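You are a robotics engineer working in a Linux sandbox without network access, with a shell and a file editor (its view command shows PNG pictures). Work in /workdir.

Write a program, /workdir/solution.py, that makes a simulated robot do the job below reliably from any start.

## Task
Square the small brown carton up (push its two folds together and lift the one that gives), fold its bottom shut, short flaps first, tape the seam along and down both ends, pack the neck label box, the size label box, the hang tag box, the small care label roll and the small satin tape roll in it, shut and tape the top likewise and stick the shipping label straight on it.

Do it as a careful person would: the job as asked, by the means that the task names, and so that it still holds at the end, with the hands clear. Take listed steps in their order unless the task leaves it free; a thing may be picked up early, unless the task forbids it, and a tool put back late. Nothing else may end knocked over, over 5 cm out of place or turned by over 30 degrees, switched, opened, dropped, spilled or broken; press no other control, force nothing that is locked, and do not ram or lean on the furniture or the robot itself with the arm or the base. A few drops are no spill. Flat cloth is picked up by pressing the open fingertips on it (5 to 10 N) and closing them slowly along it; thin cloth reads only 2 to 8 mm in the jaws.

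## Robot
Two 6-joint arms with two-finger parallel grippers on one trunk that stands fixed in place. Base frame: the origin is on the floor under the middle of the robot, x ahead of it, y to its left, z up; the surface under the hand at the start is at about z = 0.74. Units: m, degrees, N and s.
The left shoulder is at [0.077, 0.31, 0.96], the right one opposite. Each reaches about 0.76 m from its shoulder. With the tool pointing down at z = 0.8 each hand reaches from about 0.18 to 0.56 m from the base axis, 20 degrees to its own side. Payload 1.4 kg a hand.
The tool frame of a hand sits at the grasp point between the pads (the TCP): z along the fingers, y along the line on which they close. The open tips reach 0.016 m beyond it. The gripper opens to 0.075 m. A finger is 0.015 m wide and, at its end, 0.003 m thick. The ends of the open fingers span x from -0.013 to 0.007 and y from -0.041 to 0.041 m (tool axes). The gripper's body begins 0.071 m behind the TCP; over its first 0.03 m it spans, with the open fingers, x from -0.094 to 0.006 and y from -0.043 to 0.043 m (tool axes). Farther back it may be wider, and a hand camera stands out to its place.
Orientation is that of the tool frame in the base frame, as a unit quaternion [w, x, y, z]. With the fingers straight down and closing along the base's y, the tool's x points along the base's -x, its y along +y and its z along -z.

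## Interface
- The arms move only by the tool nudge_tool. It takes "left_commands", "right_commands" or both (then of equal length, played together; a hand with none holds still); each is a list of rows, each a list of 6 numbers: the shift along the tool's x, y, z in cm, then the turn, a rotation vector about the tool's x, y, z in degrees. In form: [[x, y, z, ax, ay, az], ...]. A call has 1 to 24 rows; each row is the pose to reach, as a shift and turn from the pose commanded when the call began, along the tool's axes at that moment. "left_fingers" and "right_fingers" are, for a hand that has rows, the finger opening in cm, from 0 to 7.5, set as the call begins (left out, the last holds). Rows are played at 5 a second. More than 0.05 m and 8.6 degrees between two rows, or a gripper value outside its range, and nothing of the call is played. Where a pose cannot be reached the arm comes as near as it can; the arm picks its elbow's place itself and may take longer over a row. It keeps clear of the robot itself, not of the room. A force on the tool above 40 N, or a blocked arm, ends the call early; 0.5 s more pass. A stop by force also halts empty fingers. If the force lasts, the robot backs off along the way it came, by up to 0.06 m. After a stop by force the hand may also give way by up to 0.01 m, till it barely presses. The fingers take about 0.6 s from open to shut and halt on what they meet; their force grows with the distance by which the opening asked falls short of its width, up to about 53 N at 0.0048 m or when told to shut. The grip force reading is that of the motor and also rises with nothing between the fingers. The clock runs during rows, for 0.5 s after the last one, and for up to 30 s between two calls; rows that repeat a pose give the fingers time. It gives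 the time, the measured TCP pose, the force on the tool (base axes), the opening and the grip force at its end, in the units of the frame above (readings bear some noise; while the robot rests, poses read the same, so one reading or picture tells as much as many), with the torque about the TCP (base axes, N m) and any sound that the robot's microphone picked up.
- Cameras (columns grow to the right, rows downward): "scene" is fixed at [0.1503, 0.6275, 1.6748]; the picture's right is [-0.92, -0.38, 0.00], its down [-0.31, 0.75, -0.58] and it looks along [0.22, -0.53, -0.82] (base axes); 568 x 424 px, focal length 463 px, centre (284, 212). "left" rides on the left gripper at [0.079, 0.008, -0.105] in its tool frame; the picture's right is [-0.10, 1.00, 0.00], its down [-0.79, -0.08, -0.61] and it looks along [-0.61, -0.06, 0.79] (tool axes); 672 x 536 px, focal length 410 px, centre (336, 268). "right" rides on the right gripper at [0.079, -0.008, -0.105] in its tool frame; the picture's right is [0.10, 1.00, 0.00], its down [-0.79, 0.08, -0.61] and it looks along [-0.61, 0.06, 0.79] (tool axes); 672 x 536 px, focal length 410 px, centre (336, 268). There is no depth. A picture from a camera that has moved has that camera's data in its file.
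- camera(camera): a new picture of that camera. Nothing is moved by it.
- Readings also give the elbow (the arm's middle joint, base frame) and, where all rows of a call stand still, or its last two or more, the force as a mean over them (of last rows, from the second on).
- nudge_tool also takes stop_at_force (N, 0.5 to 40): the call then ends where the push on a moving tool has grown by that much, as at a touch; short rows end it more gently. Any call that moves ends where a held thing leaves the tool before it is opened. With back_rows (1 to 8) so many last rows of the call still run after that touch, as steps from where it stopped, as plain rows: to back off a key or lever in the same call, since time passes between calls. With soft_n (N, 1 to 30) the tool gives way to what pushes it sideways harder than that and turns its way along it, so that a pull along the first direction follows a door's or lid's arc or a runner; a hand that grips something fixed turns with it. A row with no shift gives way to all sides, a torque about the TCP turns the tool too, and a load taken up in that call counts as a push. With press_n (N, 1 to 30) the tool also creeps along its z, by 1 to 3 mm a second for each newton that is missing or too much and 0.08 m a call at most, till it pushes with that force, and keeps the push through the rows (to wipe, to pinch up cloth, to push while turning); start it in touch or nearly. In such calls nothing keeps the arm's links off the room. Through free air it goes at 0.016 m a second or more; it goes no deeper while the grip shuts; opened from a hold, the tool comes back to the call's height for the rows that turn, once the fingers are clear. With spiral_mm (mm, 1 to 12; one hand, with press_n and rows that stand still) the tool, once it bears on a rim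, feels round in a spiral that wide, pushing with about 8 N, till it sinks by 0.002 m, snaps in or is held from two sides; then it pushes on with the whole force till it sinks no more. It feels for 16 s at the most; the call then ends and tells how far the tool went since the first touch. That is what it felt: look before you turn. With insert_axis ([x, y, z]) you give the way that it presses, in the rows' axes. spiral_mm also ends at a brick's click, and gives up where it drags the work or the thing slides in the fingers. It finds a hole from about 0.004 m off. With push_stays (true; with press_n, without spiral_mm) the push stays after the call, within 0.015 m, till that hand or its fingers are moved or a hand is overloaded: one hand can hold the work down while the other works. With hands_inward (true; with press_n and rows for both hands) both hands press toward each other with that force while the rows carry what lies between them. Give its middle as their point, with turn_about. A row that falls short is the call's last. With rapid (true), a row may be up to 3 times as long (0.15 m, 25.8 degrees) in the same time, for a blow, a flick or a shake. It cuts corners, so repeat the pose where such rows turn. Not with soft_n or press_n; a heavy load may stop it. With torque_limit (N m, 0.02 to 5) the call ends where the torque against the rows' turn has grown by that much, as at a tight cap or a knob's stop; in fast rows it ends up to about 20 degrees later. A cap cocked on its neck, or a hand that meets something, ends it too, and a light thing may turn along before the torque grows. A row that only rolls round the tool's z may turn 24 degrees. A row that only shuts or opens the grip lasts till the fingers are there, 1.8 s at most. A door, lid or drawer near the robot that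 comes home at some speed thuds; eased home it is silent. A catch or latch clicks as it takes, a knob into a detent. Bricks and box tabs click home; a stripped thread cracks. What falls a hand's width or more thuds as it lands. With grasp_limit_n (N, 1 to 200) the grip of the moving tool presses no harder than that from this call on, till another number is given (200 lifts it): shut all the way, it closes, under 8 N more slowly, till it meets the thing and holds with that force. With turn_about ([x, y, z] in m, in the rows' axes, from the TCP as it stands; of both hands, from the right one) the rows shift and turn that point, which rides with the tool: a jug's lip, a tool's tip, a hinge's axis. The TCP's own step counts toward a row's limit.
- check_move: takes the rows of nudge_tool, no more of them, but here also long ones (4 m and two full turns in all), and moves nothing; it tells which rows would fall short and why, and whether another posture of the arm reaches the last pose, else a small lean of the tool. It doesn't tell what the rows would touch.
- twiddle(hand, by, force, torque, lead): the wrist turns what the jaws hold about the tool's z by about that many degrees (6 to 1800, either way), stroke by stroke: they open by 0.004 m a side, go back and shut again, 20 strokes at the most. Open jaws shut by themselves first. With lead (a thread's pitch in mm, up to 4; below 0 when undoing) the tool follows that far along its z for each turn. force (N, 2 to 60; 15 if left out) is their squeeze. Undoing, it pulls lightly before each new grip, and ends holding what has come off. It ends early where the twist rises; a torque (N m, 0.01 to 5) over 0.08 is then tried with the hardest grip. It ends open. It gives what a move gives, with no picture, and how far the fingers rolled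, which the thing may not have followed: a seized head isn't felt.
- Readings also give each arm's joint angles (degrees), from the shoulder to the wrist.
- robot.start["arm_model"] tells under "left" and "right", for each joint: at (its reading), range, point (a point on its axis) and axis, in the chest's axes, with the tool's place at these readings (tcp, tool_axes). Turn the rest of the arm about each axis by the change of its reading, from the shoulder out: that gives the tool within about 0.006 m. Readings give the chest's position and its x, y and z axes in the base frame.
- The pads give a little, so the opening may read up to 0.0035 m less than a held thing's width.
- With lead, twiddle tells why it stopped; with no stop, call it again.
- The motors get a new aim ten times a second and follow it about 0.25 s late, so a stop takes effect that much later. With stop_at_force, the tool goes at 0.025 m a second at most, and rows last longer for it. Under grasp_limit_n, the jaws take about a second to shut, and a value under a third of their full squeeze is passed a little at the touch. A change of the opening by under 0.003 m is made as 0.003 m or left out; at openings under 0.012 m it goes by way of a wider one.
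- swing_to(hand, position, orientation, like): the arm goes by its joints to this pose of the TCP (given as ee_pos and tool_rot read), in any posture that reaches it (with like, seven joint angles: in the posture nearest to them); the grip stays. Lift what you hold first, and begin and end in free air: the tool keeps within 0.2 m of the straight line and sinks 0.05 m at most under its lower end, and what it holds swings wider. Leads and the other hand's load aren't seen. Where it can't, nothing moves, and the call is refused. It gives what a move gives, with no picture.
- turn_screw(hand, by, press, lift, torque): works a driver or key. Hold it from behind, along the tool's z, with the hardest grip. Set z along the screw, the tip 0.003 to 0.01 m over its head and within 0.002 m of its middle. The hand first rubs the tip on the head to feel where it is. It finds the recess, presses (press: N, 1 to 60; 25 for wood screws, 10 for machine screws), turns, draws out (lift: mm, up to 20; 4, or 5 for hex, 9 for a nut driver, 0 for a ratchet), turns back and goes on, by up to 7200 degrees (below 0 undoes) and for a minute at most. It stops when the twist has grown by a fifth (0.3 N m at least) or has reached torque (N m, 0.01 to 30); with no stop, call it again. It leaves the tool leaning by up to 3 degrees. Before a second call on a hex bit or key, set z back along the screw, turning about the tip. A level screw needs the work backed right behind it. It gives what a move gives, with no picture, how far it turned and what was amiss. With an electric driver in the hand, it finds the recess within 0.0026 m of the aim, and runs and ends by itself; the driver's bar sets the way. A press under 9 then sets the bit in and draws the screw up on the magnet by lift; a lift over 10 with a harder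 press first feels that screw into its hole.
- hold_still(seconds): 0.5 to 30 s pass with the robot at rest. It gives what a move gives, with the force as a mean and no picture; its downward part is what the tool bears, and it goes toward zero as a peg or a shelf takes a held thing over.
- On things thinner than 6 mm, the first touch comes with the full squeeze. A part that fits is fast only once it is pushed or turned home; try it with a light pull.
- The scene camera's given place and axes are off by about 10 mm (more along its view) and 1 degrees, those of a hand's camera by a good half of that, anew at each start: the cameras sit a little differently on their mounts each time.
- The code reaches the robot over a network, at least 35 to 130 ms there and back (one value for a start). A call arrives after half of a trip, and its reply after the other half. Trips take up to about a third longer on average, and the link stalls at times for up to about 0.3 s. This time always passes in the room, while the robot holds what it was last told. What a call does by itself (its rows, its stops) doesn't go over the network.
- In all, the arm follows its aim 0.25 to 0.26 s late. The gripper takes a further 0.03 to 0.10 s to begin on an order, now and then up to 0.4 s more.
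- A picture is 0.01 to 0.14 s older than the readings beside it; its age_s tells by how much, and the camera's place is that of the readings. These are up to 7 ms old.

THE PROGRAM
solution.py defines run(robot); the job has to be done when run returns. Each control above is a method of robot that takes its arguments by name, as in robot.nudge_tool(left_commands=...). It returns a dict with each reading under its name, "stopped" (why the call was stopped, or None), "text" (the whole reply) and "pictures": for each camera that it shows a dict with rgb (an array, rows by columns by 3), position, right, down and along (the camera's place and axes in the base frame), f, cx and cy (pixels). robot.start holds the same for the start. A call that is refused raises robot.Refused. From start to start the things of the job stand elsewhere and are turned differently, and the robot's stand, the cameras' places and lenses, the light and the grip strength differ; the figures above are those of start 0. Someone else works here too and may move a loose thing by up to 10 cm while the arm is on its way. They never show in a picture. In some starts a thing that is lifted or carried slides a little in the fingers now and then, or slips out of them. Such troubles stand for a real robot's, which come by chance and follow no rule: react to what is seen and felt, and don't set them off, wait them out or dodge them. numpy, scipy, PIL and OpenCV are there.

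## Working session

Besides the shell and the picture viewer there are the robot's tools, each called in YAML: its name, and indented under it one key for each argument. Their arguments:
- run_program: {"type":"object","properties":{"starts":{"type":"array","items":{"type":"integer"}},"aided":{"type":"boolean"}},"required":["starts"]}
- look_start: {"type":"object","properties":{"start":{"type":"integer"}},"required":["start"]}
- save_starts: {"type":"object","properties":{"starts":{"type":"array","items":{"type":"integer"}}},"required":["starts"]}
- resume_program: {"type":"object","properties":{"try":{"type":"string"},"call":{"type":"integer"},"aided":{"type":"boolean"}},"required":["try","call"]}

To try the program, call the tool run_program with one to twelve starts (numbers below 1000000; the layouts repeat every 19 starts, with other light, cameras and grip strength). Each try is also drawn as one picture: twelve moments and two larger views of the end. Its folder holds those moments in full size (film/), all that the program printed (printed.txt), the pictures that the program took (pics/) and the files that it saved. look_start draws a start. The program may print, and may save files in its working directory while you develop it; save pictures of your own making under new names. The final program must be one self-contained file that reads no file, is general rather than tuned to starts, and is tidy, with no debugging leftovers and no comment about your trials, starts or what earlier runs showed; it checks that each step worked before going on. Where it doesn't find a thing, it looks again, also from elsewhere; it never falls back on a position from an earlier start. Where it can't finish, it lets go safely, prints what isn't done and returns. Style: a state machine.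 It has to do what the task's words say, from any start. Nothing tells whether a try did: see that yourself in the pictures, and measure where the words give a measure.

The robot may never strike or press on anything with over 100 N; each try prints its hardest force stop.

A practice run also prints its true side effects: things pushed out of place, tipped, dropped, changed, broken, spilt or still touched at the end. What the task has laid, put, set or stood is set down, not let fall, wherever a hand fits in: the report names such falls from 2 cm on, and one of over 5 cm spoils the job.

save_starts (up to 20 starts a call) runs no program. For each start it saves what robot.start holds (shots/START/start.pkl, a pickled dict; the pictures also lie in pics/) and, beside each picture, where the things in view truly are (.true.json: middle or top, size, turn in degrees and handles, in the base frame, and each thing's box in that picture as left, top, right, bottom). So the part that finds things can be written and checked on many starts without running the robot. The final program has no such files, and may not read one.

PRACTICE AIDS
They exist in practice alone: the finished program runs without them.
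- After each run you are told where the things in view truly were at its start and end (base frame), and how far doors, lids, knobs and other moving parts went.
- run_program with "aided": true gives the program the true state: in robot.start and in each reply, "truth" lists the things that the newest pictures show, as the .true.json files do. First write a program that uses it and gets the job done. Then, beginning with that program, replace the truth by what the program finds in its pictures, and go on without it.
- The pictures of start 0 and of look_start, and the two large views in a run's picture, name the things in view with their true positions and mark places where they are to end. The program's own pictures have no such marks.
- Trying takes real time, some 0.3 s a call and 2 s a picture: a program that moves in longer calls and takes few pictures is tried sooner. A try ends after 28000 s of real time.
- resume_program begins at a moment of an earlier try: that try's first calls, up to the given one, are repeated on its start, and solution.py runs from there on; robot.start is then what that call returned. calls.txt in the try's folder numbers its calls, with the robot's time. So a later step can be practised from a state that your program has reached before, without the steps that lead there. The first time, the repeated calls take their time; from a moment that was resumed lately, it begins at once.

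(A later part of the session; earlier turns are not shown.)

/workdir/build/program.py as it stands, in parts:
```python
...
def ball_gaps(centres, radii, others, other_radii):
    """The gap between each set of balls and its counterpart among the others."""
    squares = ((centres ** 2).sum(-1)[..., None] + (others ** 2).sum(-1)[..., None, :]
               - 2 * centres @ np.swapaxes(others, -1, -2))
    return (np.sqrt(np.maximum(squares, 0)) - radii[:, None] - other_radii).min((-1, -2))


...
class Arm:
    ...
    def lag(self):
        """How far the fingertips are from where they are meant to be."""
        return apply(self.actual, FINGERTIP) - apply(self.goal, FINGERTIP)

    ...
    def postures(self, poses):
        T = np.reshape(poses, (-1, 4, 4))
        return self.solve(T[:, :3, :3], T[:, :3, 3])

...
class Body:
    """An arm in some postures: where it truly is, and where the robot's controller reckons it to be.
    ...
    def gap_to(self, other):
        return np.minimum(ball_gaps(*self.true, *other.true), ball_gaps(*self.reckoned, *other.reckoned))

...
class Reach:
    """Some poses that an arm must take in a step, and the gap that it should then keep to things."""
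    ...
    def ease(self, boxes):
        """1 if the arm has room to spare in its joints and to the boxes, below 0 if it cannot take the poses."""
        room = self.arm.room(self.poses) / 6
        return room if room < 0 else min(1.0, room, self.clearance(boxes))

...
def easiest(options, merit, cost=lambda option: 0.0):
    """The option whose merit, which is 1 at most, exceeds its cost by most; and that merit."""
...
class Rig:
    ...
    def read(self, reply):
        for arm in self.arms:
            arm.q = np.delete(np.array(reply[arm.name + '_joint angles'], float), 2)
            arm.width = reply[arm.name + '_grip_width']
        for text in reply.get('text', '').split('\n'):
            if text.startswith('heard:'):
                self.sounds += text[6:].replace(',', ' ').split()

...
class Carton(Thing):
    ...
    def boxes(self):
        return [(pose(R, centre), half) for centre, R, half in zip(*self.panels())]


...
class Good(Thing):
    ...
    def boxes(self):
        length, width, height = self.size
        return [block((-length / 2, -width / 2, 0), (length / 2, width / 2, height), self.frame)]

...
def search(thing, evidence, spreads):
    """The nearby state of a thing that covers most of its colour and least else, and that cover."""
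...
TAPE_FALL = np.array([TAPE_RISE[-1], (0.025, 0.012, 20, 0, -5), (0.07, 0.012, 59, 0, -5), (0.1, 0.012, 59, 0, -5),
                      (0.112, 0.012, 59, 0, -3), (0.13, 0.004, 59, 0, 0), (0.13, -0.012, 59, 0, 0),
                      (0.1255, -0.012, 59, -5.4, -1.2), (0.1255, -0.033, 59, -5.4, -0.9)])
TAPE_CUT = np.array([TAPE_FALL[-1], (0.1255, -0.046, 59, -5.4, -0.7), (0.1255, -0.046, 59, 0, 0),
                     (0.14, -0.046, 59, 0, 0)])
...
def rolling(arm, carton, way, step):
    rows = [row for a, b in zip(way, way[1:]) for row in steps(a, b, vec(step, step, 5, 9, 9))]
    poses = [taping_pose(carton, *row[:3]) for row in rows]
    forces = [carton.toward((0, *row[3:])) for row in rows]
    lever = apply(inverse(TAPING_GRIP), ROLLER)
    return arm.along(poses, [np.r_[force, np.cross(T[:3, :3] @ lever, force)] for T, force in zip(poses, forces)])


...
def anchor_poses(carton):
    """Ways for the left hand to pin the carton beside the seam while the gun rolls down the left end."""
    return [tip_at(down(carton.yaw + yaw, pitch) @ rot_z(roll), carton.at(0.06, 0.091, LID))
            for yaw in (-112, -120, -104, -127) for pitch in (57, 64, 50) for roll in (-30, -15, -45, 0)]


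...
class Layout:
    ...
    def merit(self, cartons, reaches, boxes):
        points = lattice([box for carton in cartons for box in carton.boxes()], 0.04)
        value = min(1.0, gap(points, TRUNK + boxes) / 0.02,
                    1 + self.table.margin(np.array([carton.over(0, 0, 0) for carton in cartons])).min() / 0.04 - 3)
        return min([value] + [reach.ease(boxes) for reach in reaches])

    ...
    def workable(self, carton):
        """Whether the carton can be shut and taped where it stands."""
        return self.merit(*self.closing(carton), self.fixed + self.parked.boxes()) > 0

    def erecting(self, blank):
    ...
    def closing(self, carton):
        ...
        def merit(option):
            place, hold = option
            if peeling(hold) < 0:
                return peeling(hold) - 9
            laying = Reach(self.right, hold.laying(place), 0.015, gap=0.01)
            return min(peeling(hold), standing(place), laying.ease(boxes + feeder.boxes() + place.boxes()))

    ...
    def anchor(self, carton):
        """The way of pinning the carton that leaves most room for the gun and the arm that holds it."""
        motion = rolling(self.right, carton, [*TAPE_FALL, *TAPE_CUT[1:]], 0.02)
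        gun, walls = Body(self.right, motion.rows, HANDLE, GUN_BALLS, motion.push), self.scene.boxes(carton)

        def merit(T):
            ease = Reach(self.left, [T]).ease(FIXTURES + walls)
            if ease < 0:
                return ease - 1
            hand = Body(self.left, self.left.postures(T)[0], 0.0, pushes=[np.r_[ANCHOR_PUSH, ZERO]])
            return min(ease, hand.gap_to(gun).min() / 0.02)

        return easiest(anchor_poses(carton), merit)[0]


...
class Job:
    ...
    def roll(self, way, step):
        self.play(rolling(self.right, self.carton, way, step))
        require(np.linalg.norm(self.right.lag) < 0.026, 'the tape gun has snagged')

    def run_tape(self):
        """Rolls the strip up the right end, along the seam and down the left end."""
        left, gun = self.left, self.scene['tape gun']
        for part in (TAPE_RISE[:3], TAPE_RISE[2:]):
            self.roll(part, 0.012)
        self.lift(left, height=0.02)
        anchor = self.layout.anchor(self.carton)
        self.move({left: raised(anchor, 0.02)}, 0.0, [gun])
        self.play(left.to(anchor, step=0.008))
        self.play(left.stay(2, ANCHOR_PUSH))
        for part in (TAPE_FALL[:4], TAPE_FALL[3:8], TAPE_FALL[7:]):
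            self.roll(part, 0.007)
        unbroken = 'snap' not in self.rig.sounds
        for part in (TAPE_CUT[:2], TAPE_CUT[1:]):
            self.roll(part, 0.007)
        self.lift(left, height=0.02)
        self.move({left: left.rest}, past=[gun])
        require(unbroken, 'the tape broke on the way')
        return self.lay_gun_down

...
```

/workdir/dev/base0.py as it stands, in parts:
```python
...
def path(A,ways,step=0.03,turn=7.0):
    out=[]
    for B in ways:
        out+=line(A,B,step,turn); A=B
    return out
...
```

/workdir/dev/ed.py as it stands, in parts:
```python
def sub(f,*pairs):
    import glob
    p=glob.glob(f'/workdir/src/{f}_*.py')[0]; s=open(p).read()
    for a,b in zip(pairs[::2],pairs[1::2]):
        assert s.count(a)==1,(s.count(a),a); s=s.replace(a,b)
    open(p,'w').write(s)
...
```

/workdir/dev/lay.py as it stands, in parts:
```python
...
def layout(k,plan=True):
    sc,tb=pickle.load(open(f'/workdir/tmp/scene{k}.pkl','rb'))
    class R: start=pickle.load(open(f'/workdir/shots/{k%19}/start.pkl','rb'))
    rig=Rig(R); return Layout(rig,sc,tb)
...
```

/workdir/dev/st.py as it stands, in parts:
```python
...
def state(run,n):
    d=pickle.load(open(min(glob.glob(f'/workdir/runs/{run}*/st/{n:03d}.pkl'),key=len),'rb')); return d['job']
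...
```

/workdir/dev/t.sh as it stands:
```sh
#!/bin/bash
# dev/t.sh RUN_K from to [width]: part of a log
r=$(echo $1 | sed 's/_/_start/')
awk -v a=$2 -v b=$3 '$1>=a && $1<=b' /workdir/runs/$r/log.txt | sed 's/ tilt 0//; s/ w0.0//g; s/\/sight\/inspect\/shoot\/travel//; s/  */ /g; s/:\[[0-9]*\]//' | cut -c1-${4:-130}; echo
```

```bash
cd /workdir && cat dev/tape.py | head -30; cat > dev/tape2.py <<'E'
import sys,glob,re
for run in sys.argv[1:]:
  for d in sorted(glob.glob(f'/workdir/runs/{run}_*')):
    try: L=open(d+'/log.txt').read().split('\n')
    except: continue
    out=None
    for l in L:
        if 'STATE' in l:
            if out: print(d.split('/')[-1].replace('start',''),' '.join(out))
            out=[] if 'run_tape' in l else None
        elif out is not None:
            m=re.search(r'run_tape/roll.* R lag\((.*?)\)',l)
            if m: out.append('('+m.group(1)+')')
            if 'snap' in l: out.append('SNAP')
            if 'leant' in l: out.append('LEANT')
            if 'PRINT' in l: out.append(l.split(':')[-1])
E
python dev/tape2.py 090 092 094 | cut -c1-150; cat tmp/dry_a.txt | tail
```

```text
"python dev/tape.py RUN: per taping, lags in the carton's frame (across, along, up) after each roll, and the carton's error"
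import sys,glob,re,numpy as np
for f in sorted(glob.glob(f'/workdir/runs/{sys.argv[1]}*/log.txt')):
    yaw=45; out=[]; 
    def flush():
        global out
        if out: print(f.split('/')[3][4:],*out); out=[]
    for l in open(f):
        m=re.search(r'fit q\S+ carton \(\S+\) (\S+) (\w)',l)
        if m: yaw=np.radians(float(m[1])); st=m[2]
        if 'gun_shift' in l: flush(); out.append(l.split()[0]+st+' s'+l.split()[3])
        m=re.search(r'/roll\S* R lag\((\S+)\).*?(err \(\S+\) \S+|$)',l)
        if m:
            v=np.array(m[1].split(','),float); c,s=np.cos(yaw),np.sin(yaw)
            out.append('%.0f,%.0f,%.0f'%(c*v[0]+s*v[1],-s*v[0]+c*v[1],v[2])); e=m[2]
            if len(out) in (4,8): out[-1]+='['+e[5:].replace(')','')+']'
        if 'PRINT' in l and out: out.append(l.split(':')[-1].strip()[:28])
    flush()
090_0 (-1,4,-1) (-4,5,-1) (2,-4,-6) (0,-1,5) (0,-1,-0) (1,-2,2) SNAP
090_0 (-1,4,-1) (-4,6,-3) (3,-3,-4) (3,-3,-1) SNAP (2,-3,-4) (1,-0,2) SNAP  the tape broke on the way
090_0 (-0,4,-2) (-4,7,-3) (3,-3,-5) (3,-3,-1) (2,-3,-5) (1,0,3) SNAP
090_1 (0,1,2) (-4,5,-3) (3,-4,-5) (1,-1,6) (-0,-1,2) (1,-2,3) SNAP
090_10 (-1,3,-1) (-6,6,-5) (1,-3,-7) (2,-3,1) (1,-3,0) (-1,-1,3) SNAP
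090_10 (-2,4,-0) (-5,5,-1) (1,-3,-6) (-1,-2,2) (-1,-2,-3) (-1,0,5) SNAP
090_4 (-0,3,-0) (-6,7,-6) (1,-3,-8) (2,-2,2) (2,-2,-1) (1,-1,2) SNAP
090_4 (-1,5,-0) (-5,6,-3) (3,-3,-6) (0,-1,7) (-1,1,2) (1,0,5) SNAP
090_6 (1,3,-1) (-5,5,-2) (2,-4,-5) (-0,1,3) (-1,0,1) (-1,-1,3) SNAP  the arm was blocked; the commanded pose is now the measured one)
090_6 (0,4,1) SNAP (-4,7,-4) (2,-2,-4) (-0,1,12) (-1,1,-5) (1,-3,3) SNAP  the tape broke on the way
090_6 (2,1,2) (-3,3,2) (4,-5,-2) (2,-3,7) (2,-2,2) (2,-4,3) SNAP
090_7 (0,2,0) (-6,7,-3) (0,-4,-8) (3,-2,9) (1,-1,-2) (1,-0,4) SNAP
090_8 (0,3,-1) (-5,5,-2) (2,-4,-6) (2,-2,12) (0,-2,3) (-2,-1,2) SNAP
090_8 (-2,4,-1) (-4,4,-2) (1,-3,-6) (2,-1,1) (0,-2,-1) (0,-0,4) SNAP
090_9 (-0,2,0) (-5,6,-5) (3,-3,-7) (2,-2,8) (-0,-1,2) (1,-2,4) SNAP
090_9 (-1,3,-2) (29,-38,-18)  the tape gun has snagged SNAP
090_9 (-1,4,1) (-4,5,-1) (4,-2,-4) (1,-1,10) (-3,7,40)  the tape gun has snagged SNAP
090_9 (0,3,1) (-5,7,-3) (3,-2,-5) (1,-1,3) (-0,-1,-2) (1,0,2) SNAP  the arm was blocked; the commanded pose is now the measured one)
090_9 (-1,1,1) (-4,5,-3) (3,-3,-4) (-0,-1,2) (1,-1,-1) (-1,0,6) SNAP  a move was stopped (out of reach)
090_9 (-0,2,-0) (-4,4,-1) (2,-4,-5) (1,-1,6) (1,0,-0) (1,1,5) SNAP
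092_1 (-1,2,-0) (-4,5,-4) (3,-3,-6) (3,-2,1) (2,-2,2) (1,-1,4) SNAP
092_1 (0,2,1) (-4,4,-0) (4,-4,-3) (-1,-3,0) (-1,-2,-2) (0,-0,5) SNAP
092_19 (-2,3,-3) (-4,5,-6) (3,-4,-5) (5,-5,-4) (5,-5,-2) (-0,-0,2) SNAP
092_19 (-1,3,0) (-5,7,-3) (2,-3,-4) (3,-5,-3) SNAP (3,-5,-3) (-1,-1,3) SNAP  the tape broke on the way
092_19 (-1,4,-3) (-6,7,-5) (1,-3,-5) (5,-7,-3) SNAP (4,-7,-7) (-1,-0,2) SNAP  the held thing left the tool; the commanded pose is now the measured one
092_25 (-1,3,1) (-6,7,-8) (1,-3,-8) (6,-6,-6) (6,-7,-2) (-1,-1,3) SNAP
092_25 (-2,4,0) (-6,6,-5) (1,-2,-5) (2,-3,-3) (1,-3,-3) (-1,1,5) SNAP
092_26 (-1,3,-2) (-5,7,-7) (3,-4,-8) (2,-2,1) (4,-3,-0) (-0,-0,3) SNAP
092_26 (-1,3,-3) (-6,7,-7) (2,-3,-8) (1,-3,-2) (1,-3,-4) (-0,1,5) SNAP
092_31 (-1,3,1) (-3,6,-5) (0,-4,-6) (3,-6,-1) (3,-4,-4) (-1,-0,3) SNAP
092_31 (-3,5,-1) (-4,5,-4) (2,-2,-4) (3,-6,-4) (3,-6,-7) (-0,-1,4) SNAP
092_33 (-2,3,-0) (-5,5,-5) (4,-3,-7) (2,-1,5) (2,-2,-2) (2,-1,1) SNAP
092_33 (-1,4,-3) (-4,5,-4) (2,-3,-6) (1,-3,1) (1,-3,-4) (-0,0,3) SNAP
092_34 (2,3,-3) (-3,5,-5) (1,-3,-8) (1,-0,6) (-0,-1,4) (-1,-2,1) SNAP
092_34 (-2,3,-2) (-4,8,-0) (1,-4,-5) (-2,0,7) (-2,1,-1) (-2,1,4) SNAP
092_35 (-1,1,-2) (-5,6,-8) (2,-4,-11) (3,-4,2) (4,-5,-2) (-0,0,2) SNAP
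092_35 (-1,7,-3) (-5,7,-6) (2,-2,-7) (3,-4,-2) (2,-3,-6) (1,-0,4) SNAP
092_36 (-2,2,-1) (-5,6,-4) (2,-2,-10) (1,-1,6) (1,-1,0) (0,-1,3) SNAP
092_36 (-2,4,-4) (-5,7,-6) (2,-3,-7) (1,-3,-1) (1,-2,-3) (-0,0,2) SNAP
092_37 (-0,2,-1) (-4,5,-6) (2,-3,-10) (2,-1,7) (4,-3,-2) (1,0,4) SNAP
092_37 (-1,4,-3) (-4,6,-6) (1,-4,-9) (1,-3,-1) (-0,-3,-3) (-1,1,6) SNAP
094_39 (-0,2,-3) (-3,5,-6) (3,-4,-8) (0,-2,-3) (0,-2,-2) (1,-1,-1) (0,-1,1)
094_41 (-1,4,-1) (-6,7,-5) (2,-3,-8) (1,-3,-0) (2,-2,-2) (3,-3,1) (0,-0,4)
094_45 (1,4,-1) (-3,7,1) (2,-2,-7) SNAP (1,2,3) (4,-1,1) (3,-1,1) (-1,1,3)  the tape broke on the way SNAP
094_47 (-1,3,-0) (-3,5,-1) (4,-4,-9) (2,-0,11) (2,1,30)  the tape gun has snagged SNAP
094_47 (-0,4,-1) (-4,6,-4) (2,-2,-8) (1,-2,8) (3,-2,-5) (3,-2,-2) (2,-1,2)
094_50 (-0,3,0) (-5,6,-3) LEANT (39,-38,31)  the tape gun has snagged LEANT SNAP
```

```bash
cd /workdir && cat dev/st.py | head -30; cat src/c_planning.py | sed -n 1,100p; cat tmp/dry_a.txt
```

```text
import sys; sys.path.insert(0,'/workdir/dev')
from offline import *
import glob
def state(run,n):
    d=pickle.load(open(min(glob.glob(f'/workdir/runs/{run}*/st/{n:03d}.pkl'),key=len),'rb')); return d['job']
def views_of(job,keep):
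    out=[]
    for name,q,w,other,lens,f,png in keep:
        v=View.__new__(View); v.arm=getattr(job,name); v.q,v.width,v.other,v.lens,v.focal=q,w,other,lens,f; v.rgb=cv2.imdecode(png,1); v.flags=classify(v.rgb); v.place(); out.append(v)
    return out
def look_of(run,k):
    thing,r,keep,sc,n=pickle.load(open(min(glob.glob(f'/workdir/runs/{run}*/ov/{k}.pkl'),key=len),'rb')); job=state(run,max(n,1))
    return thing,r,views_of(job,keep),Scene(sc),job

# ---------------------------------------------------------------------------------------- moving in free air

FIXTURES = [block((-0.2, -0.9, 0.64), (1.1, 0.9, TABLE)), *TRUNK]
JOINT_REACH = rad(vec(0.45, 0.45, 0.35, 0.25, 0.22, 0.1))


class Body:
    """An arm in some postures: where it truly is, and where the robot's controller reckons it to be.

    The controller knows nothing of the calibration, and goes by the commands, which lead by the pushes.
    """

    def __init__(self, arm, Q, width=None, held=None, pushes=None):
        Q = np.atleast_2d(Q)
        self.arm, self.width, self.true = arm, width, arm.balls(Q, width, held)
        self.commands = Q if pushes is None else np.array([arm.lead(q, 0, push) for q, push in zip(Q, pushes)])
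        self.reckoned = arm.cover(self.commands, width)

    def gap_to(self, other):
        return np.minimum(ball_gaps(*self.true, *other.true), ball_gaps(*self.reckoned, *other.reckoned))

    def gaps(self, boxes, other):
        return np.c_[box_gaps(*self.true, boxes), self.arm.own_gap(self.commands, self.width), self.gap_to(other)]


def at_rest(arm):
    return Body(arm, arm.aim, pushes=[arm.push])


@dataclass
class Reach:
    """Some poses that an arm must take in a step, and the gap that it should then keep to things."""
    arm: Arm
    poses: list
    width: float = 0.0
    held: object = None
    gap: float = 0.015

    def clearance(self, boxes):
        Q = self.arm.postures(self.poses)[0]
        return min(box_gaps(*self.arm.balls(Q, self.width, self.held), TRUNK + boxes).min() / self.gap,
                   self.arm.own_gap(Q, self.width).min() / 0.012)

    def ease(self, boxes):
        """1 if the arm has room to spare in its joints and to the boxes, below 0 if it cannot take the poses."""
        room = self.arm.room(self.poses) / 6
        return room if room < 0 else min(1.0, room, self.clearance(boxes))

    def points(self):
        centres, radii = self.arm.balls(self.arm.postures(self.poses)[0], self.width, self.held)
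        return (centres[:, :, None] + radii[:, None, None] * SPHERE).reshape(-1, 3)


def easiest(options, merit, cost=lambda option: 0.0):
    """The option whose merit, which is 1 at most, exceeds its cost by most; and that merit."""
    best, record = None, -np.inf
    for option in sorted(options, key=cost):
        if 1 - cost(option) <= record:
            break
        value = merit(option) - cost(option)
        if value > record:
            best, record = option, value
    return best, record + cost(best)


def finely(way, step=0.012):
    out = [way[0]]
    for a, b in zip(way, way[1:]):
        out += steps(a, b, np.abs(b - a).max() * step / (np.linalg.norm((b - a) * JOINT_REACH) + 1e-9) + 1e-9)
    return np.array(out)


class Planner:
    """Finds a way in joint space that keeps off the boxes and the other arm, by two random trees.

    If a table is given, what the hand holds is kept over it.
    """

    def __init__(self, arm, end, width, boxes, other, margin, table):
        self.arm, self.start, self.end, self.width, self.boxes, self.other = arm, arm.aim, end, width, boxes, other
        self.table = table if arm.held is not None else None
        self.margins = margin * np.r_[1, [0.6] * len(TRUNK), [1] * len(boxes[len(FIXTURES):]), 0.6, 1, 1]
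        self.end_gaps, self.end_centres = self.gaps(np.array([self.start, end]))
        self.random = np.random.default_rng(1)

    def gaps(self, Q):
        body = Body(self.arm, Q, self.width)
        inside = np.ones(len(Q))
        if self.table:
            held = body.true[0][:, len(hand_balls(0.0)):][:, :len(self.arm.held)]
            inside = self.table.margin(held.mean(1)) / 2
        return np.c_[body.gaps(self.boxes, self.other), inside], body.true[0]

    def free(self, a, b):
        """The full margin is asked for only as the way gets clear of its two ends."""
        gaps, centres = self.gaps(finely([a, b]))
        away = np.linalg.norm(centres[:, None] - self.end_centres, axis=3).max(2)
        allowed = (self.end_gaps - 0.003 + 8 * self.margins * away[:, :, None]).min(1)
        return np.all(gaps >= np.minimum(self.margins, allowed))
```

```bash
cd /workdir && cat > tmp/anch.py <<'E'
import sys; sys.path.insert(0,'/workdir/dev')
from st import *
import re
for run in ['094_start50','094_start47','094_start45','094_start41','094_start39','092_start1','092_start25','092_start26','092_start31','092_start33','092_start34']:
  for l in open(f'/workdir/runs/{run}/log.txt'):
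    m=re.search(r'STATE (\d+) run_tape',l)
    if not m: continue
    job=state(run,int(m[1])); L=job.layout; c=job.carton
    motion = rolling(job.right, c, [*TAPE_FALL, *TAPE_CUT[1:]], 0.02)
    gun, walls = Body(job.right, motion.rows, HANDLE, GUN_BALLS, motion.push), job.scene.boxes(c)
    T=L.anchor(c); k=[i for i,A in enumerate(anchor_poses(c)) if np.allclose(A,T)]
    hand = Body(job.left, job.left.postures(T)[0], 0.0, pushes=[np.r_[ANCHOR_PUSH, ZERO]])
    print(run,m[1],c.stance[:3],np.round(c.place,3),k,'ease %.2f'%Reach(job.left,[T]).ease(FIXTURES+walls),'gap %.1f true %.1f'%(1000*hand.gap_to(gun).min(),1000*ball_gaps(*hand.true,*gun.true).min()))
E
python tmp/anch.py; cat tmp/dry_a.txt; grep -n "334 " runs/094_start50/log.txt | head -3; ls runs/094_start50/film | head -20
```

```text
094_start50 30 inv [ 0.38  0.03 43.48] [25] ease 1.00 gap -5.7 true -3.0
094_start47 21 inv [ 0.41 -0.01 45.94] [4] ease 1.00 gap 19.0 true 19.0
094_start47 38 inv [ 0.39 -0.   45.5 ] [5] ease 1.00 gap 13.3 true 13.3
094_start45 23 inv [ 0.41 -0.   40.14] [0] ease 1.00 gap 12.5 true 12.5
094_start41 18 inv [ 0.42 -0.01 48.48] [16] ease 1.00 gap 20.3 true 20.3
094_start39 22 inv [ 0.43 -0.03 48.08] [6] ease 1.00 gap 23.9 true 23.9
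092_start1 22 inv [ 0.42 -0.02 47.23] [6] ease 1.00 gap 23.9 true 23.9
092_start1 55 upr [ 0.44 -0.02 47.5 ] [6] ease 1.00 gap 23.9 true 23.9
092_start25 23 inv [ 0.42  0.04 49.63] [5] ease 1.00 gap 14.5 true 14.5
092_start25 50 upr [ 0.44  0.   48.2 ] [6] ease 1.00 gap 23.6 true 23.6
092_start26 20 inv [ 0.41 -0.01 47.95] [4] ease 1.00 gap 17.8 true 17.8
092_start26 46 upr [ 0.44 -0.03 46.59] [6] ease 1.00 gap 22.7 true 23.9
092_start31 20 inv [ 0.42  0.01 46.5 ] [4] ease 1.00 gap 19.0 true 19.0
092_start31 45 upr [ 0.43 -0.01 44.86] [6] ease 1.00 gap 23.8 true 23.8
092_start33 19 inv [ 0.42  0.   47.98] [4] ease 1.00 gap 19.0 true 19.0
092_start33 44 upr [ 0.44 -0.02 46.36] [6] ease 1.00 gap 23.9 true 23.9
092_start34 19 inv [ 0.41  0.   45.67] [4] ease 1.00 gap 18.9 true 18.9
092_start34 47 upr [ 0.43 -0.02 43.72] [6] ease 1.00 gap 23.8 true 23.8
0 blank [ 0.42  0.01 -3.  ] bottom [ 0.41  0.   43.  ] spit [0.39 0.01 0.  ] top [ 0.43 -0.02 43.  ] gun [  0.551  -0.57  -13.878] -> [ 0.5   -0.55  46.396]
0 time 818 calls 362 pics 82 done 6
5 blank [ 0.42  0.01 -3.  ] bottom [ 0.41  0.   43.  ] spit [0.41 0.01 0.  ] top [ 0.43 -0.02 43.  ] gun [  0.483  -0.609 -12.786] -> [ 0.45  -0.625 36.194]
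5 time 827 calls 363 pics 82 done 6
331:334   642   TEXT the left forearm leant on something, up to 12 N
332:334   642   TEXT heard: rip, rip
333:334   642   run_tape/roll:[2681] R lag(39,-38,31) F[6, -19, 0] w21.8 | err (0,-5,-1) -1 tilt 90 l90 W88 b89 f90
00_0s.png
01_23s.png
02_60s.png
03_93s.png
04_133s.png
05_169s.png
06_240s.png
07_305s.png
08_401s.png
09_498s.png
10_631s.png
11_673s.png
```

```bash
cd /workdir && cat dev/ed.py && python - <<'E'
import sys; sys.path.insert(0,'dev')
from ed import *
sub('j','''        return self.merit(*self.closing(carton), self.fixed + self.parked.boxes()) > 0
''','''        ease = self.merit(*self.closing(carton), self.fixed + self.parked.boxes())
        return ease > 0 and self.anchor(carton)[1] > 0.3
''','''        """The way of pinning the carton that leaves most room for the gun and the arm that holds it."""''',
'''        """The way of pinning the carton that leaves most room for the gun and its arm, and its merit."""''',
'''easiest(anchor_poses(carton), merit)[0]''','''easiest(anchor_poses(carton), merit)''')
sub('k','''anchor = self.layout.anchor(self.carton)''','''anchor, _ = self.layout.anchor(self.carton)''',
'''        for part in (TAPE_FALL[:4], TAPE_FALL[3:8], TAPE_FALL[7:]):
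            self.roll(part, 0.007)
''','''        for part in (TAPE_FALL[:4], TAPE_FALL[3:8]):
            self.roll(part, 0.007)
        on_edge = self.right.lag[2] > 0.008
        self.roll(TAPE_DETOUR if on_edge else TAPE_FALL[7:], 0.007)
''')
sub('i','''TAPE_CUT = np''','''TAPE_DETOUR = np.array([TAPE_FALL[-2], (0.137, -0.012, 59, 0, 0), (0.135, -0.021, 59, 0, 0),
                        (0.1255, -0.021, 59, -5.4, -1.2), TAPE_FALL[-1]])
TAPE_CUT = np''')
E
python dev/build.py; cat src/g_fitting.py | sed -n 1,165p
```

```text
def sub(f,*pairs):
    import glob
    p=glob.glob(f'/workdir/src/{f}_*.py')[0]; s=open(p).read()
    for a,b in zip(pairs[::2],pairs[1::2]):
        assert s.count(a)==1,(s.count(a),a); s=s.replace(a,b)
    open(p,'w').write(s)
def between(f,a,b,new):
    import glob
    p=glob.glob(f'/workdir/src/{f}_*.py')[0]; s=open(p).read(); assert s.count(a)==1,(s.count(a),a)
    i=s.index(a); j=s.index(b,i+1) if b else len(s); open(p,'w').write(s[:i]+new+s[j:])
2865 lines; longest 120


# -------------------------------------------------------------------------------- fitting models to pictures

def filled(mask):
    """Each patch of a mask grown to its hull, so that print and labels on a thing count as part of it."""
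    mask = cv2.morphologyEx(mask.astype(np.uint8), cv2.MORPH_OPEN, disc(1))
    for contour in cv2.findContours(cv2.dilate(mask, disc(2)), cv2.RETR_EXTERNAL, cv2.CHAIN_APPROX_SIMPLE)[0]:
        patch = cv2.drawContours(np.zeros_like(mask), [contour], 0, 1, -1) & mask
        cv2.fillConvexPoly(mask, cv2.convexHull(cv2.findNonZero(patch)), 1)
    return mask > 0


def closed(mask):
    """A mask with its holes and narrow gaps filled."""
    mask = cv2.morphologyEx(mask.astype(np.uint8), cv2.MORPH_CLOSE, disc(4))
    cv2.drawContours(mask, cv2.findContours(mask, cv2.RETR_EXTERNAL, cv2.CHAIN_APPROX_SIMPLE)[0], -1, 1, -1)
    return cv2.morphologyEx(mask, cv2.MORPH_OPEN, disc(2)) > 0


class Evidence:
    """What one picture says about a thing: 1 where it shows it, -1 where it does not, 0 where it cannot tell."""

    def __init__(self, view, thing, others=()):
        self.view = view
        hiding = [solid for other in others if not isinstance(other, thing.supports) for solid in other.solids()]
        unknown = ~view.clear | view.cover(hiding, 3)
        wanted = view.has(thing.colour) & ~unknown
        if isinstance(thing, Label):
            wanted = closed(wanted)
        else:
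            unknown |= view.has(Colour.DARK)
        if isinstance(thing, (Good, Board)):
            wanted = filled(wanted)
        self.score = np.where(wanted, 1, np.where(unknown, 0, -1)).astype(np.int8)
        self.coarse = cv2.resize(self.score.astype(np.float32), None, fx=0.5, fy=0.5, interpolation=cv2.INTER_AREA)

    def amount(self, point, radius):
        """How many pixels show the colour near a point."""
        return (self.view.cover([point + radius * SPHERE]) & (self.score > 0)).sum()

    def overlap(self, solids):
        mask = silhouette([self.view.pixels(solid) for solid in solids], 0.5)
        return cv2.mean(self.coarse, mask)[0] * cv2.countNonZero(mask)

    def edges(self, solids, camera, reach):
        """Samples of the model's outline that the picture could show, and the nearest edge to each."""
        pixels = [project(camera, self.view.focal, solid) for solid in solids]
        flat, samples, first = np.vstack(pixels), [], 0
        for own in pixels:
            hull = cv2.convexHull(own.astype(np.float32), returnPoints=False).ravel() + first
            for i, j in zip(hull, np.roll(hull, -1)):
                count = int(min(math.dist(flat[i], flat[j]), 900) / 6 + 0.7)
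                samples += [(i, j, (k + 0.5) / count) for k in range(count)]
            first += len(own)
        i, j, t = np.reshape(samples, (-1, 3)).T
        i, j, t = i.astype(int), j.astype(int), t[:, None]
        way = flat[j] - flat[i]
        at, normal = flat[i] + way * t, unit(way[:, ::-1] * (1, -1))
        outer = lookup(silhouette(pixels), at[:, None] + normal[:, None] * vec(2, 4)[:, None]).max(1) == 0
        offsets = np.arange(-reach - 4, reach + 5)
        profile = lookup(self.score, at[:, None] + normal[:, None] * offsets[:, None]).astype(int)
        windows = np.lib.stride_tricks.sliding_window_view(profile, 9, axis=1)
        step = windows @ (0, 1, 1, 1, 0, -1, -1, -1, -1)
        best = np.argmax(np.where(step >= 5, step - 0.2 * np.abs(offsets[4:-4]), -99), axis=1)
        found = outer & (step.max(1) >= 5)
        testable = outer & (found | np.all(profile[:, reach:reach + 9:4] != 0, axis=1))
        near = at[found] + normal[found] * offsets[4:-4][best[found], None]
        return Edges(i[found], j[found], t[found], normal[found], self.sharpened(near, normal[found]), testable.sum())

    def sharpened(self, pixels, normals):
        """Moves each point along its normal to where the colour is halfway between inside and outside."""
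        if not len(pixels):
            return pixels
        places = (pixels[:, None] + normals[:, None] * np.linspace(-3.5, 3.5, 15)[:, None]).astype(np.float32)
        colours = cv2.remap(self.view.rgb, places[..., 0], places[..., 1], cv2.INTER_LINEAR).astype(float)
        colours -= 0.8 * colours.mean(2, keepdims=True)
        inside, outside = colours[:, :3].mean(1, keepdims=True), colours[:, -3:].mean(1, keepdims=True)
        share = ((colours - outside) * (inside - outside)).sum(2) / (((inside - outside) ** 2).sum(2) + 1)
        return pixels + normals * (np.clip(share, 0, 1).sum(1, keepdims=True) / 2 - 3.75)


@dataclass
class Edges:
    """Edge points of a picture, each tied to a place between two corners of the model."""
    first: np.ndarray
    second: np.ndarray
    share: np.ndarray
    normals: np.ndarray
    pixels: np.ndarray
    testable: int

    def misses(self, corner_pixels):
        a, b = corner_pixels[self.first], corner_pixels[self.second]
        return ((a + (b - a) * self.share - self.pixels) * self.normals).sum(1)


STAGES = ((18, 7.0), (9, 3.5), (5, 2.0), (3, 1.2))


def adjust(misses, x, scale):
    """Robust least squares for unknowns whose prior is zero with unit spread; also what the data tell of them."""
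    for _ in range(3):
        r = misses(x)
        J = np.column_stack([(misses(x + 1e-3 * e) - r) / 1e-3 for e in np.eye(len(x))])
        weights = 1 / ((1 + (r / scale) ** 2) * scale) ** 2
        information = J.T @ (J * weights[:, None])
        x = x - np.linalg.solve(information + np.eye(len(x)), J.T @ (weights * r) + x)
    return x, information


def varied(thing, spreads, x):
    return replace(thing, **{key: getattr(thing, key) + spread * float(v)
                             for (key, spread), v in zip(spreads.items(), x)})


def search(thing, evidence, spreads):
    """The nearby state of a thing that covers most of its colour and least else, and that cover."""
    def cost(x):
        solids = varied(thing, spreads, x).marks()
        return -sum(item.overlap(solids) for item in evidence) / size + 0.01 * x @ x

    size = 1 + sum(item.view.cover(thing.marks()).sum() for item in evidence) / 4
    count = len(spreads)
    simplex = np.vstack([np.zeros(count), np.eye(count)]) - 0.3
    result = minimize(cost, simplex[0], method='Nelder-Mead',
                      options={'initial_simplex': simplex, 'xatol': 0.04, 'fatol': 0.004, 'maxfev': 50 * count})
    return varied(thing, spreads, result.x), -result.fun * size


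def refine(thing, evidence, spreads, start=None):
    """Fits a thing's outline to the edges; also the share of the outline that then lies on an edge."""
    def misses(x):
        points = varied(thing, spreads, x).points()
        slips = 1.5 * x[len(spreads):].reshape(-1, 2)
        return np.concatenate([found.misses(item.view.pixels(points) + slip)
                               for item, found, slip in zip(evidence, edges, slips)])

    x = np.r_[[(getattr(start or thing, key) - getattr(thing, key)) / spread for key, spread in spreads.items()],
              np.zeros(2 * len(evidence))]
    for reach, scale in STAGES:
        solids = varied(thing, spreads, x).marks()
        edges = [item.edges(solids, item.view.camera, reach + 2) for item in evidence]
        x = adjust(misses, x, scale)[0]
    ranges = [math.dist(item.view.camera[:3, 3], thing.at(0, 0, 0)) for item in evidence]
    tolerance = np.repeat(np.maximum(2, 0.7 / np.array(ranges)), [len(found.first) for found in edges])
    matched = (np.abs(misses(x)) < tolerance).sum()
    return varied(thing, spreads, x), matched / (8 + sum(found.testable for found in edges))


def fit(thing, views, spreads, others=()):
    """The state of a thing as the views show it, and how well it then matches them (0 to 1)."""
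    def matters(other, view):
        nearer = math.dist(other.at(0, 0, 0), view.camera[:3, 3]) < math.dist(thing.at(0, 0, 0), view.camera[:3, 3])
        return nearer or (other.colour | other.other_colours) & thing.colour

    evidence = [Evidence(view, thing, [other for other in others if matters(other, view)]) for view in views]
    return refine(thing, evidence, spreads, search(thing, evidence, spreads)[0])


# --------------------------------------------------------------------------------------------- calibration

ARM_SPREADS = np.r_[1, 1, 1.5, 3.5, 3.5, 3.5, [0.01] * 3, [0.6] * 3, [0.006] * 3, [0.7] * 3]
SIGHTING_SPREADS = vec(0.03, 0.03, 0.03, 6, 6, 6)
SIGHTING_NOISE = vec(0.0006, 0.0006, 0.0006, 0.12, 0.12, 0.12)
```

```bash
cd /workdir && grep -v "^ *$" runs/093_start107/printed.txt | head -20; ls runs/093_start107 runs/093_start107/pics | head -20; ls runs/093_start107/pics | wc -l; grep -n "DROP\|PRINT" runs/094_start38/log.txt | cut -c1-170
```

```text
pack: the hang tag box is not where it was
pack: a move was stopped (stopped in row 8 (left hand): the held thing left the tool; the commanded pose is now the measured one)
pack: the hang tag box was not found
pack: the hang tag box was not found
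pack: the hang tag box was not found
pack: the hang tag box was not found
Not done: goods packed; top shut and taped; label stuck on
runs/093_start107:
calls.txt
film
film.png
pics
printed.txt
solution.py

runs/093_start107/pics:
000_left.json
000_left.png
000_right.json
000_right.png
000_scene.json
000_scene.png
005_left.json
005_left.png
006_right.json
006_right.png
008_left.json
306
196:210   397 DROP tape gun start_tape/travel:[2643] row 5/24 low 0.090 at (610,-473,908) -> ('(640,-509,769)', 94.0, 0)
198:210   397 PRINT start_tape: a move was stopped (practice drop)
219:226   422 PRINT review_flaps: a move was stopped (stopped in row 5 (right hand): the force on the tool passed its limit at 40 N (the readings are from after the stop)
240:241   453 PRINT review_flaps: the fingers did not close on the tape gun
259:255   477 PRINT review_flaps: a move was stopped (stopped in row 5 (right hand): the force on the tool passed its limit at 40 N (the readings are from after the stop)
273:263   491 PRINT review_flaps: the tape gun is out of reach
```

```bash
cd /workdir && dev/t.sh 094_38 211 263 150 | grep -v "fit q0.[0-9]* carton" | sed 's/| err ([^)]*) .*tilt 90.*//; s/review_flaps\///' | cut -c1-150; sed -n 1,75p src/b_arm.py
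```

```text
211 398 let_go L lag(-2,-6,8) F[-1, 0, 1] w15.0 R lag(0,-0,0) F[0, 0, 1] w15.0 
212 400 let_go/lift L lag(1,-2,1) F[0, -2, -3] w15.0 
213 401 let_go/lift R lag(3,-1,0) F[-10, 6, -3] w15.0 
213 401 STATE 21 review_flaps
214 404 look L lag(-1,-0,-3) R lag(-1,1,-4) 
217 408 swing_gun/look R lag(-1,-3,-2) 
218 408 fit q0.81 tape gun (638,-511) 93.7 | err (1,3) z769 0 [ov38]
219 413 swing_gun/approach/travel R lag(0,0,-6) L lag(-2,1,-1) 
220 413 fit q0.67 tape gun (640,-507) 94.6 | err (-1,-1) z769 -0 [ov39]
221 416 swing_gun/approach/look R lag(-1,-1,-3) 
222 416 fit q0.85 tape gun (640,-510) 94.4 | err (-1,2) z769 -0 [ov40]
223 419 swing_gun/approach/travel R lag(-1,6,-8) 
224 421 TEXT stopped in row 5 (right hand): the force on the tool passed its limit at 40 N (the readings are from after the stop); the commanded pose 
226 422 swing_gun/grip R lag(0,0,0) F[-1, 0, 0] w59.5 
226 422 PRINT review_flaps: a move was stopped (stopped in row 5 (right hand): the force on the tool passed its limit at 40 N (the readings are from a
227 423 let_go L lag(0,0,0) F[0, 0, 0] w75.1 R lag(5,1,5) F[0, 0, 1] w74.5 
228 425 let_go/lift L lag(3,1,-0) F[-4, -3, -5] w75.1 
229 426 let_go/lift R lag(3,3,-1) F[-2, 1, -3] w74.5 
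229 426 STATE 22 review_flaps
230 432 look L lag(-0,-0,-1) R lag(-1,1,-3) 
233 436 swing_gun/look R lag(-0,-2,-2) 
234 436 fit q0.83 tape gun (640,-510) 94.6 | err (-1,2) z769 -0 [ov47]
235 442 swing_gun/approach/travel R lag(-1,4,-5) L lag(-1,-1,-2) 
236 442 fit q0.61 tape gun (641,-521) 94.2 | err (-2,13) z769 -0 [ov48]
237 445 swing_gun/approach/look R lag(-1,0,-4) 
238 445 fit q0.83 tape gun (639,-510) 94.4 | err (-0,2) z769 -0 [ov49]
239 448 swing_gun/approach/travel R lag(-3,6,-9) 
240 450 swing_gun/grip R lag(-1,1,4) F[1, -1, 6] w59.5 
241 453 swing_gun/grip R lag(-1,-0,-3) F[-3, 1, 5] w37.1 
241 453 PRINT review_flaps: the fingers did not close on the tape gun
242 454 let_go L lag(-1,-1,-4) F[0, 0, 2] w75.1 R lag(4,0,2) F[-4, 2, 6] w52.0 
243 456 let_go/lift L lag(3,0,-1) F[-4, -3, -5] w75.1 
244 457 let_go/lift R lag(1,2,-4) F[-1, 1, -4] w52.0 
245 458 let_go/lift R lag(3,2,1) F[-1, 0, -2] w52.0 
245 458 STATE 23 review_flaps
246 464 look L lag(-1,1,1) R lag(-1,1,-1) 
249 468 swing_gun/look R lag(-2,1,-3) 
250 468 fit q0.87 tape gun (640,-512) 95.1 | err (0,5) z769 0 [ov56]
251 474 swing_gun/approach/travel R lag(2,3,-4) L lag(-1,-1,-2) 
252 474 fit q0.87 tape gun (642,-520) 95.0 | err (-2,14) z769 0 [ov57]
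253 476 TEXT stopped in row 5 (right hand): the force on the tool passed its limit at 40 N (the readings are from after the stop); the commanded pose 
255 477 swing_gun/grip R lag(0,0,0) F[0, 1, 1] w59.8 
255 477 PRINT review_flaps: a move was stopped (stopped in row 5 (right hand): the force on the tool passed its limit at 40 N (the readings are from a
256 478 let_go L lag(0,0,0) F[1, 0, 0] w75.1 R lag(3,-1,3) F[-3, 0, 1] w75.1 
257 480 let_go/lift L lag(3,1,-0) F[-6, -3, -5] w75.1 
258 481 let_go/lift R lag(2,2,-2) F[-1, 1, -4] w75.1 
258 481 STATE 24 review_flaps
259 487 look L lag(-0,-0,-1) R lag(-1,2,-1) 
262 491 swing_gun/look R lag(-1,0,-3) 
263 491 fit q0.83 tape gun (640,-516) 99.7 | err (-0,4) z769 -1 [ov64]
263 491 PRINT review_flaps: the tape gun is out of reach


# -------------------------------------------------------------------------------------------------- arms

JOINT_LOW = vec(-148, -88, 2, -88, 2, -118)
JOINT_HIGH = vec(173, 118, 175, 88, 178, 118)
STIFFNESS = vec(80, 80, 80, 10, 10, 10)
SHOULDER_OUT, UPPER_ARM, FOREARM, WRIST_LINK, HAND_LENGTH, HAND_OFFSET = 0.02, 0.264, 0.2522, 0.0726, 0.16774, 0.04397
ELBOW_BEND = 13.77
LEAST_BEND = 18  # with a straighter elbow the joints' friction reads as a great force on the tool
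OPEN = 0.075
TRUNK = [block((-0.167, -0.45, 0.79), (0.167, 0.45, 0.86)), block((-0.07, -0.025, 0.85), (-0.02, 0.025, 1.55)),
         *(block((0.015, y - 0.045, 0.85), (0.105, y + 0.045, 0.98)) for y in (0.3, -0.3))]
LEAN_ANGLES = np.repeat((1, 2, 3, 4.5, 6, 8, 10, 12), len(SPHERE))
LEANS = turned(np.tile(SPHERE, (8, 1)) * LEAN_ANGLES[:, None])


@dataclass
class Motion:
    """What one arm does in a call: joint rows, the wrench it exerts in each, and a finger opening."""
    arm: 'Arm'
    rows: list
    push: object = None
    grip: float = None


class Arm:
    """Kinematics, calibration and command state of one arm.

    The joints are soft springs with dry friction, so each command leads its aim by the friction and by
    the deflection that the wanted push and the load will cause.
    """

    def __init__(self, name):
        self.name = name
        self.side = 1 if name == 'left' else -1
        self.root = vec(0.06, 0.3 * self.side, 0.96)
        self.offset, self.base, self.mount, self.calibrated = np.zeros(6), np.eye(4), np.eye(4), False
        self.lens, self.focal = np.eye(4), 1.0
        self.q, self.width = np.zeros(6), OPEN
        self.command, self.aim, self.heading, self.push = np.eye(4), np.zeros(6), np.zeros(6), np.zeros(6)
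        self.load, self.held, self.wariness = None, None, 0.0

    def chain(self, Q):
        """Uncalibrated tool axes, tool point, joint points and link directions for many postures."""
        q = np.atleast_2d(Q)
        out = np.stack([cos(q[:, 0]), -self.side * sin(q[:, 0]), 0 * q[:, 0]], 1)
        across = np.stack([-out[:, 1], out[:, 0], out[:, 2]], 1)

        def tilted(angle):
            return out * sin(angle)[:, None] + EZ * cos(angle)[:, None]

        pitch = q[:, 1:4].sum(1)
        shoulder = self.root + SHOULDER_OUT * out
        elbow = shoulder + UPPER_ARM * tilted(q[:, 1])
        knuckle = elbow + FOREARM * tilted(q[:, 1] + q[:, 2] - ELBOW_BEND)
        ahead, below = tilted(pitch), tilted(pitch + 90)
        wrist = knuckle + WRIST_LINK * ahead
        swing, roll = self.side * (q[:, 4:5] - 90), -self.side * q[:, 5:6]
        z = ahead * cos(swing) + across * sin(swing)
        x = below * cos(roll) + np.cross(z, below) * sin(roll)
        R = np.stack([x, np.cross(z, x), z], 2)
        return R, wrist + HAND_LENGTH * z + HAND_OFFSET * x, (shoulder, elbow, knuckle, wrist), (across, below)

    def nominal(self, q):
        R, p = self.chain(q)[:2]
        return pose(R[0], p[0])

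    def tool(self, q):
        return self.base @ self.nominal(q + self.offset)

    @property
    def goal(self):
        return self.tool(self.aim)

    @property
```

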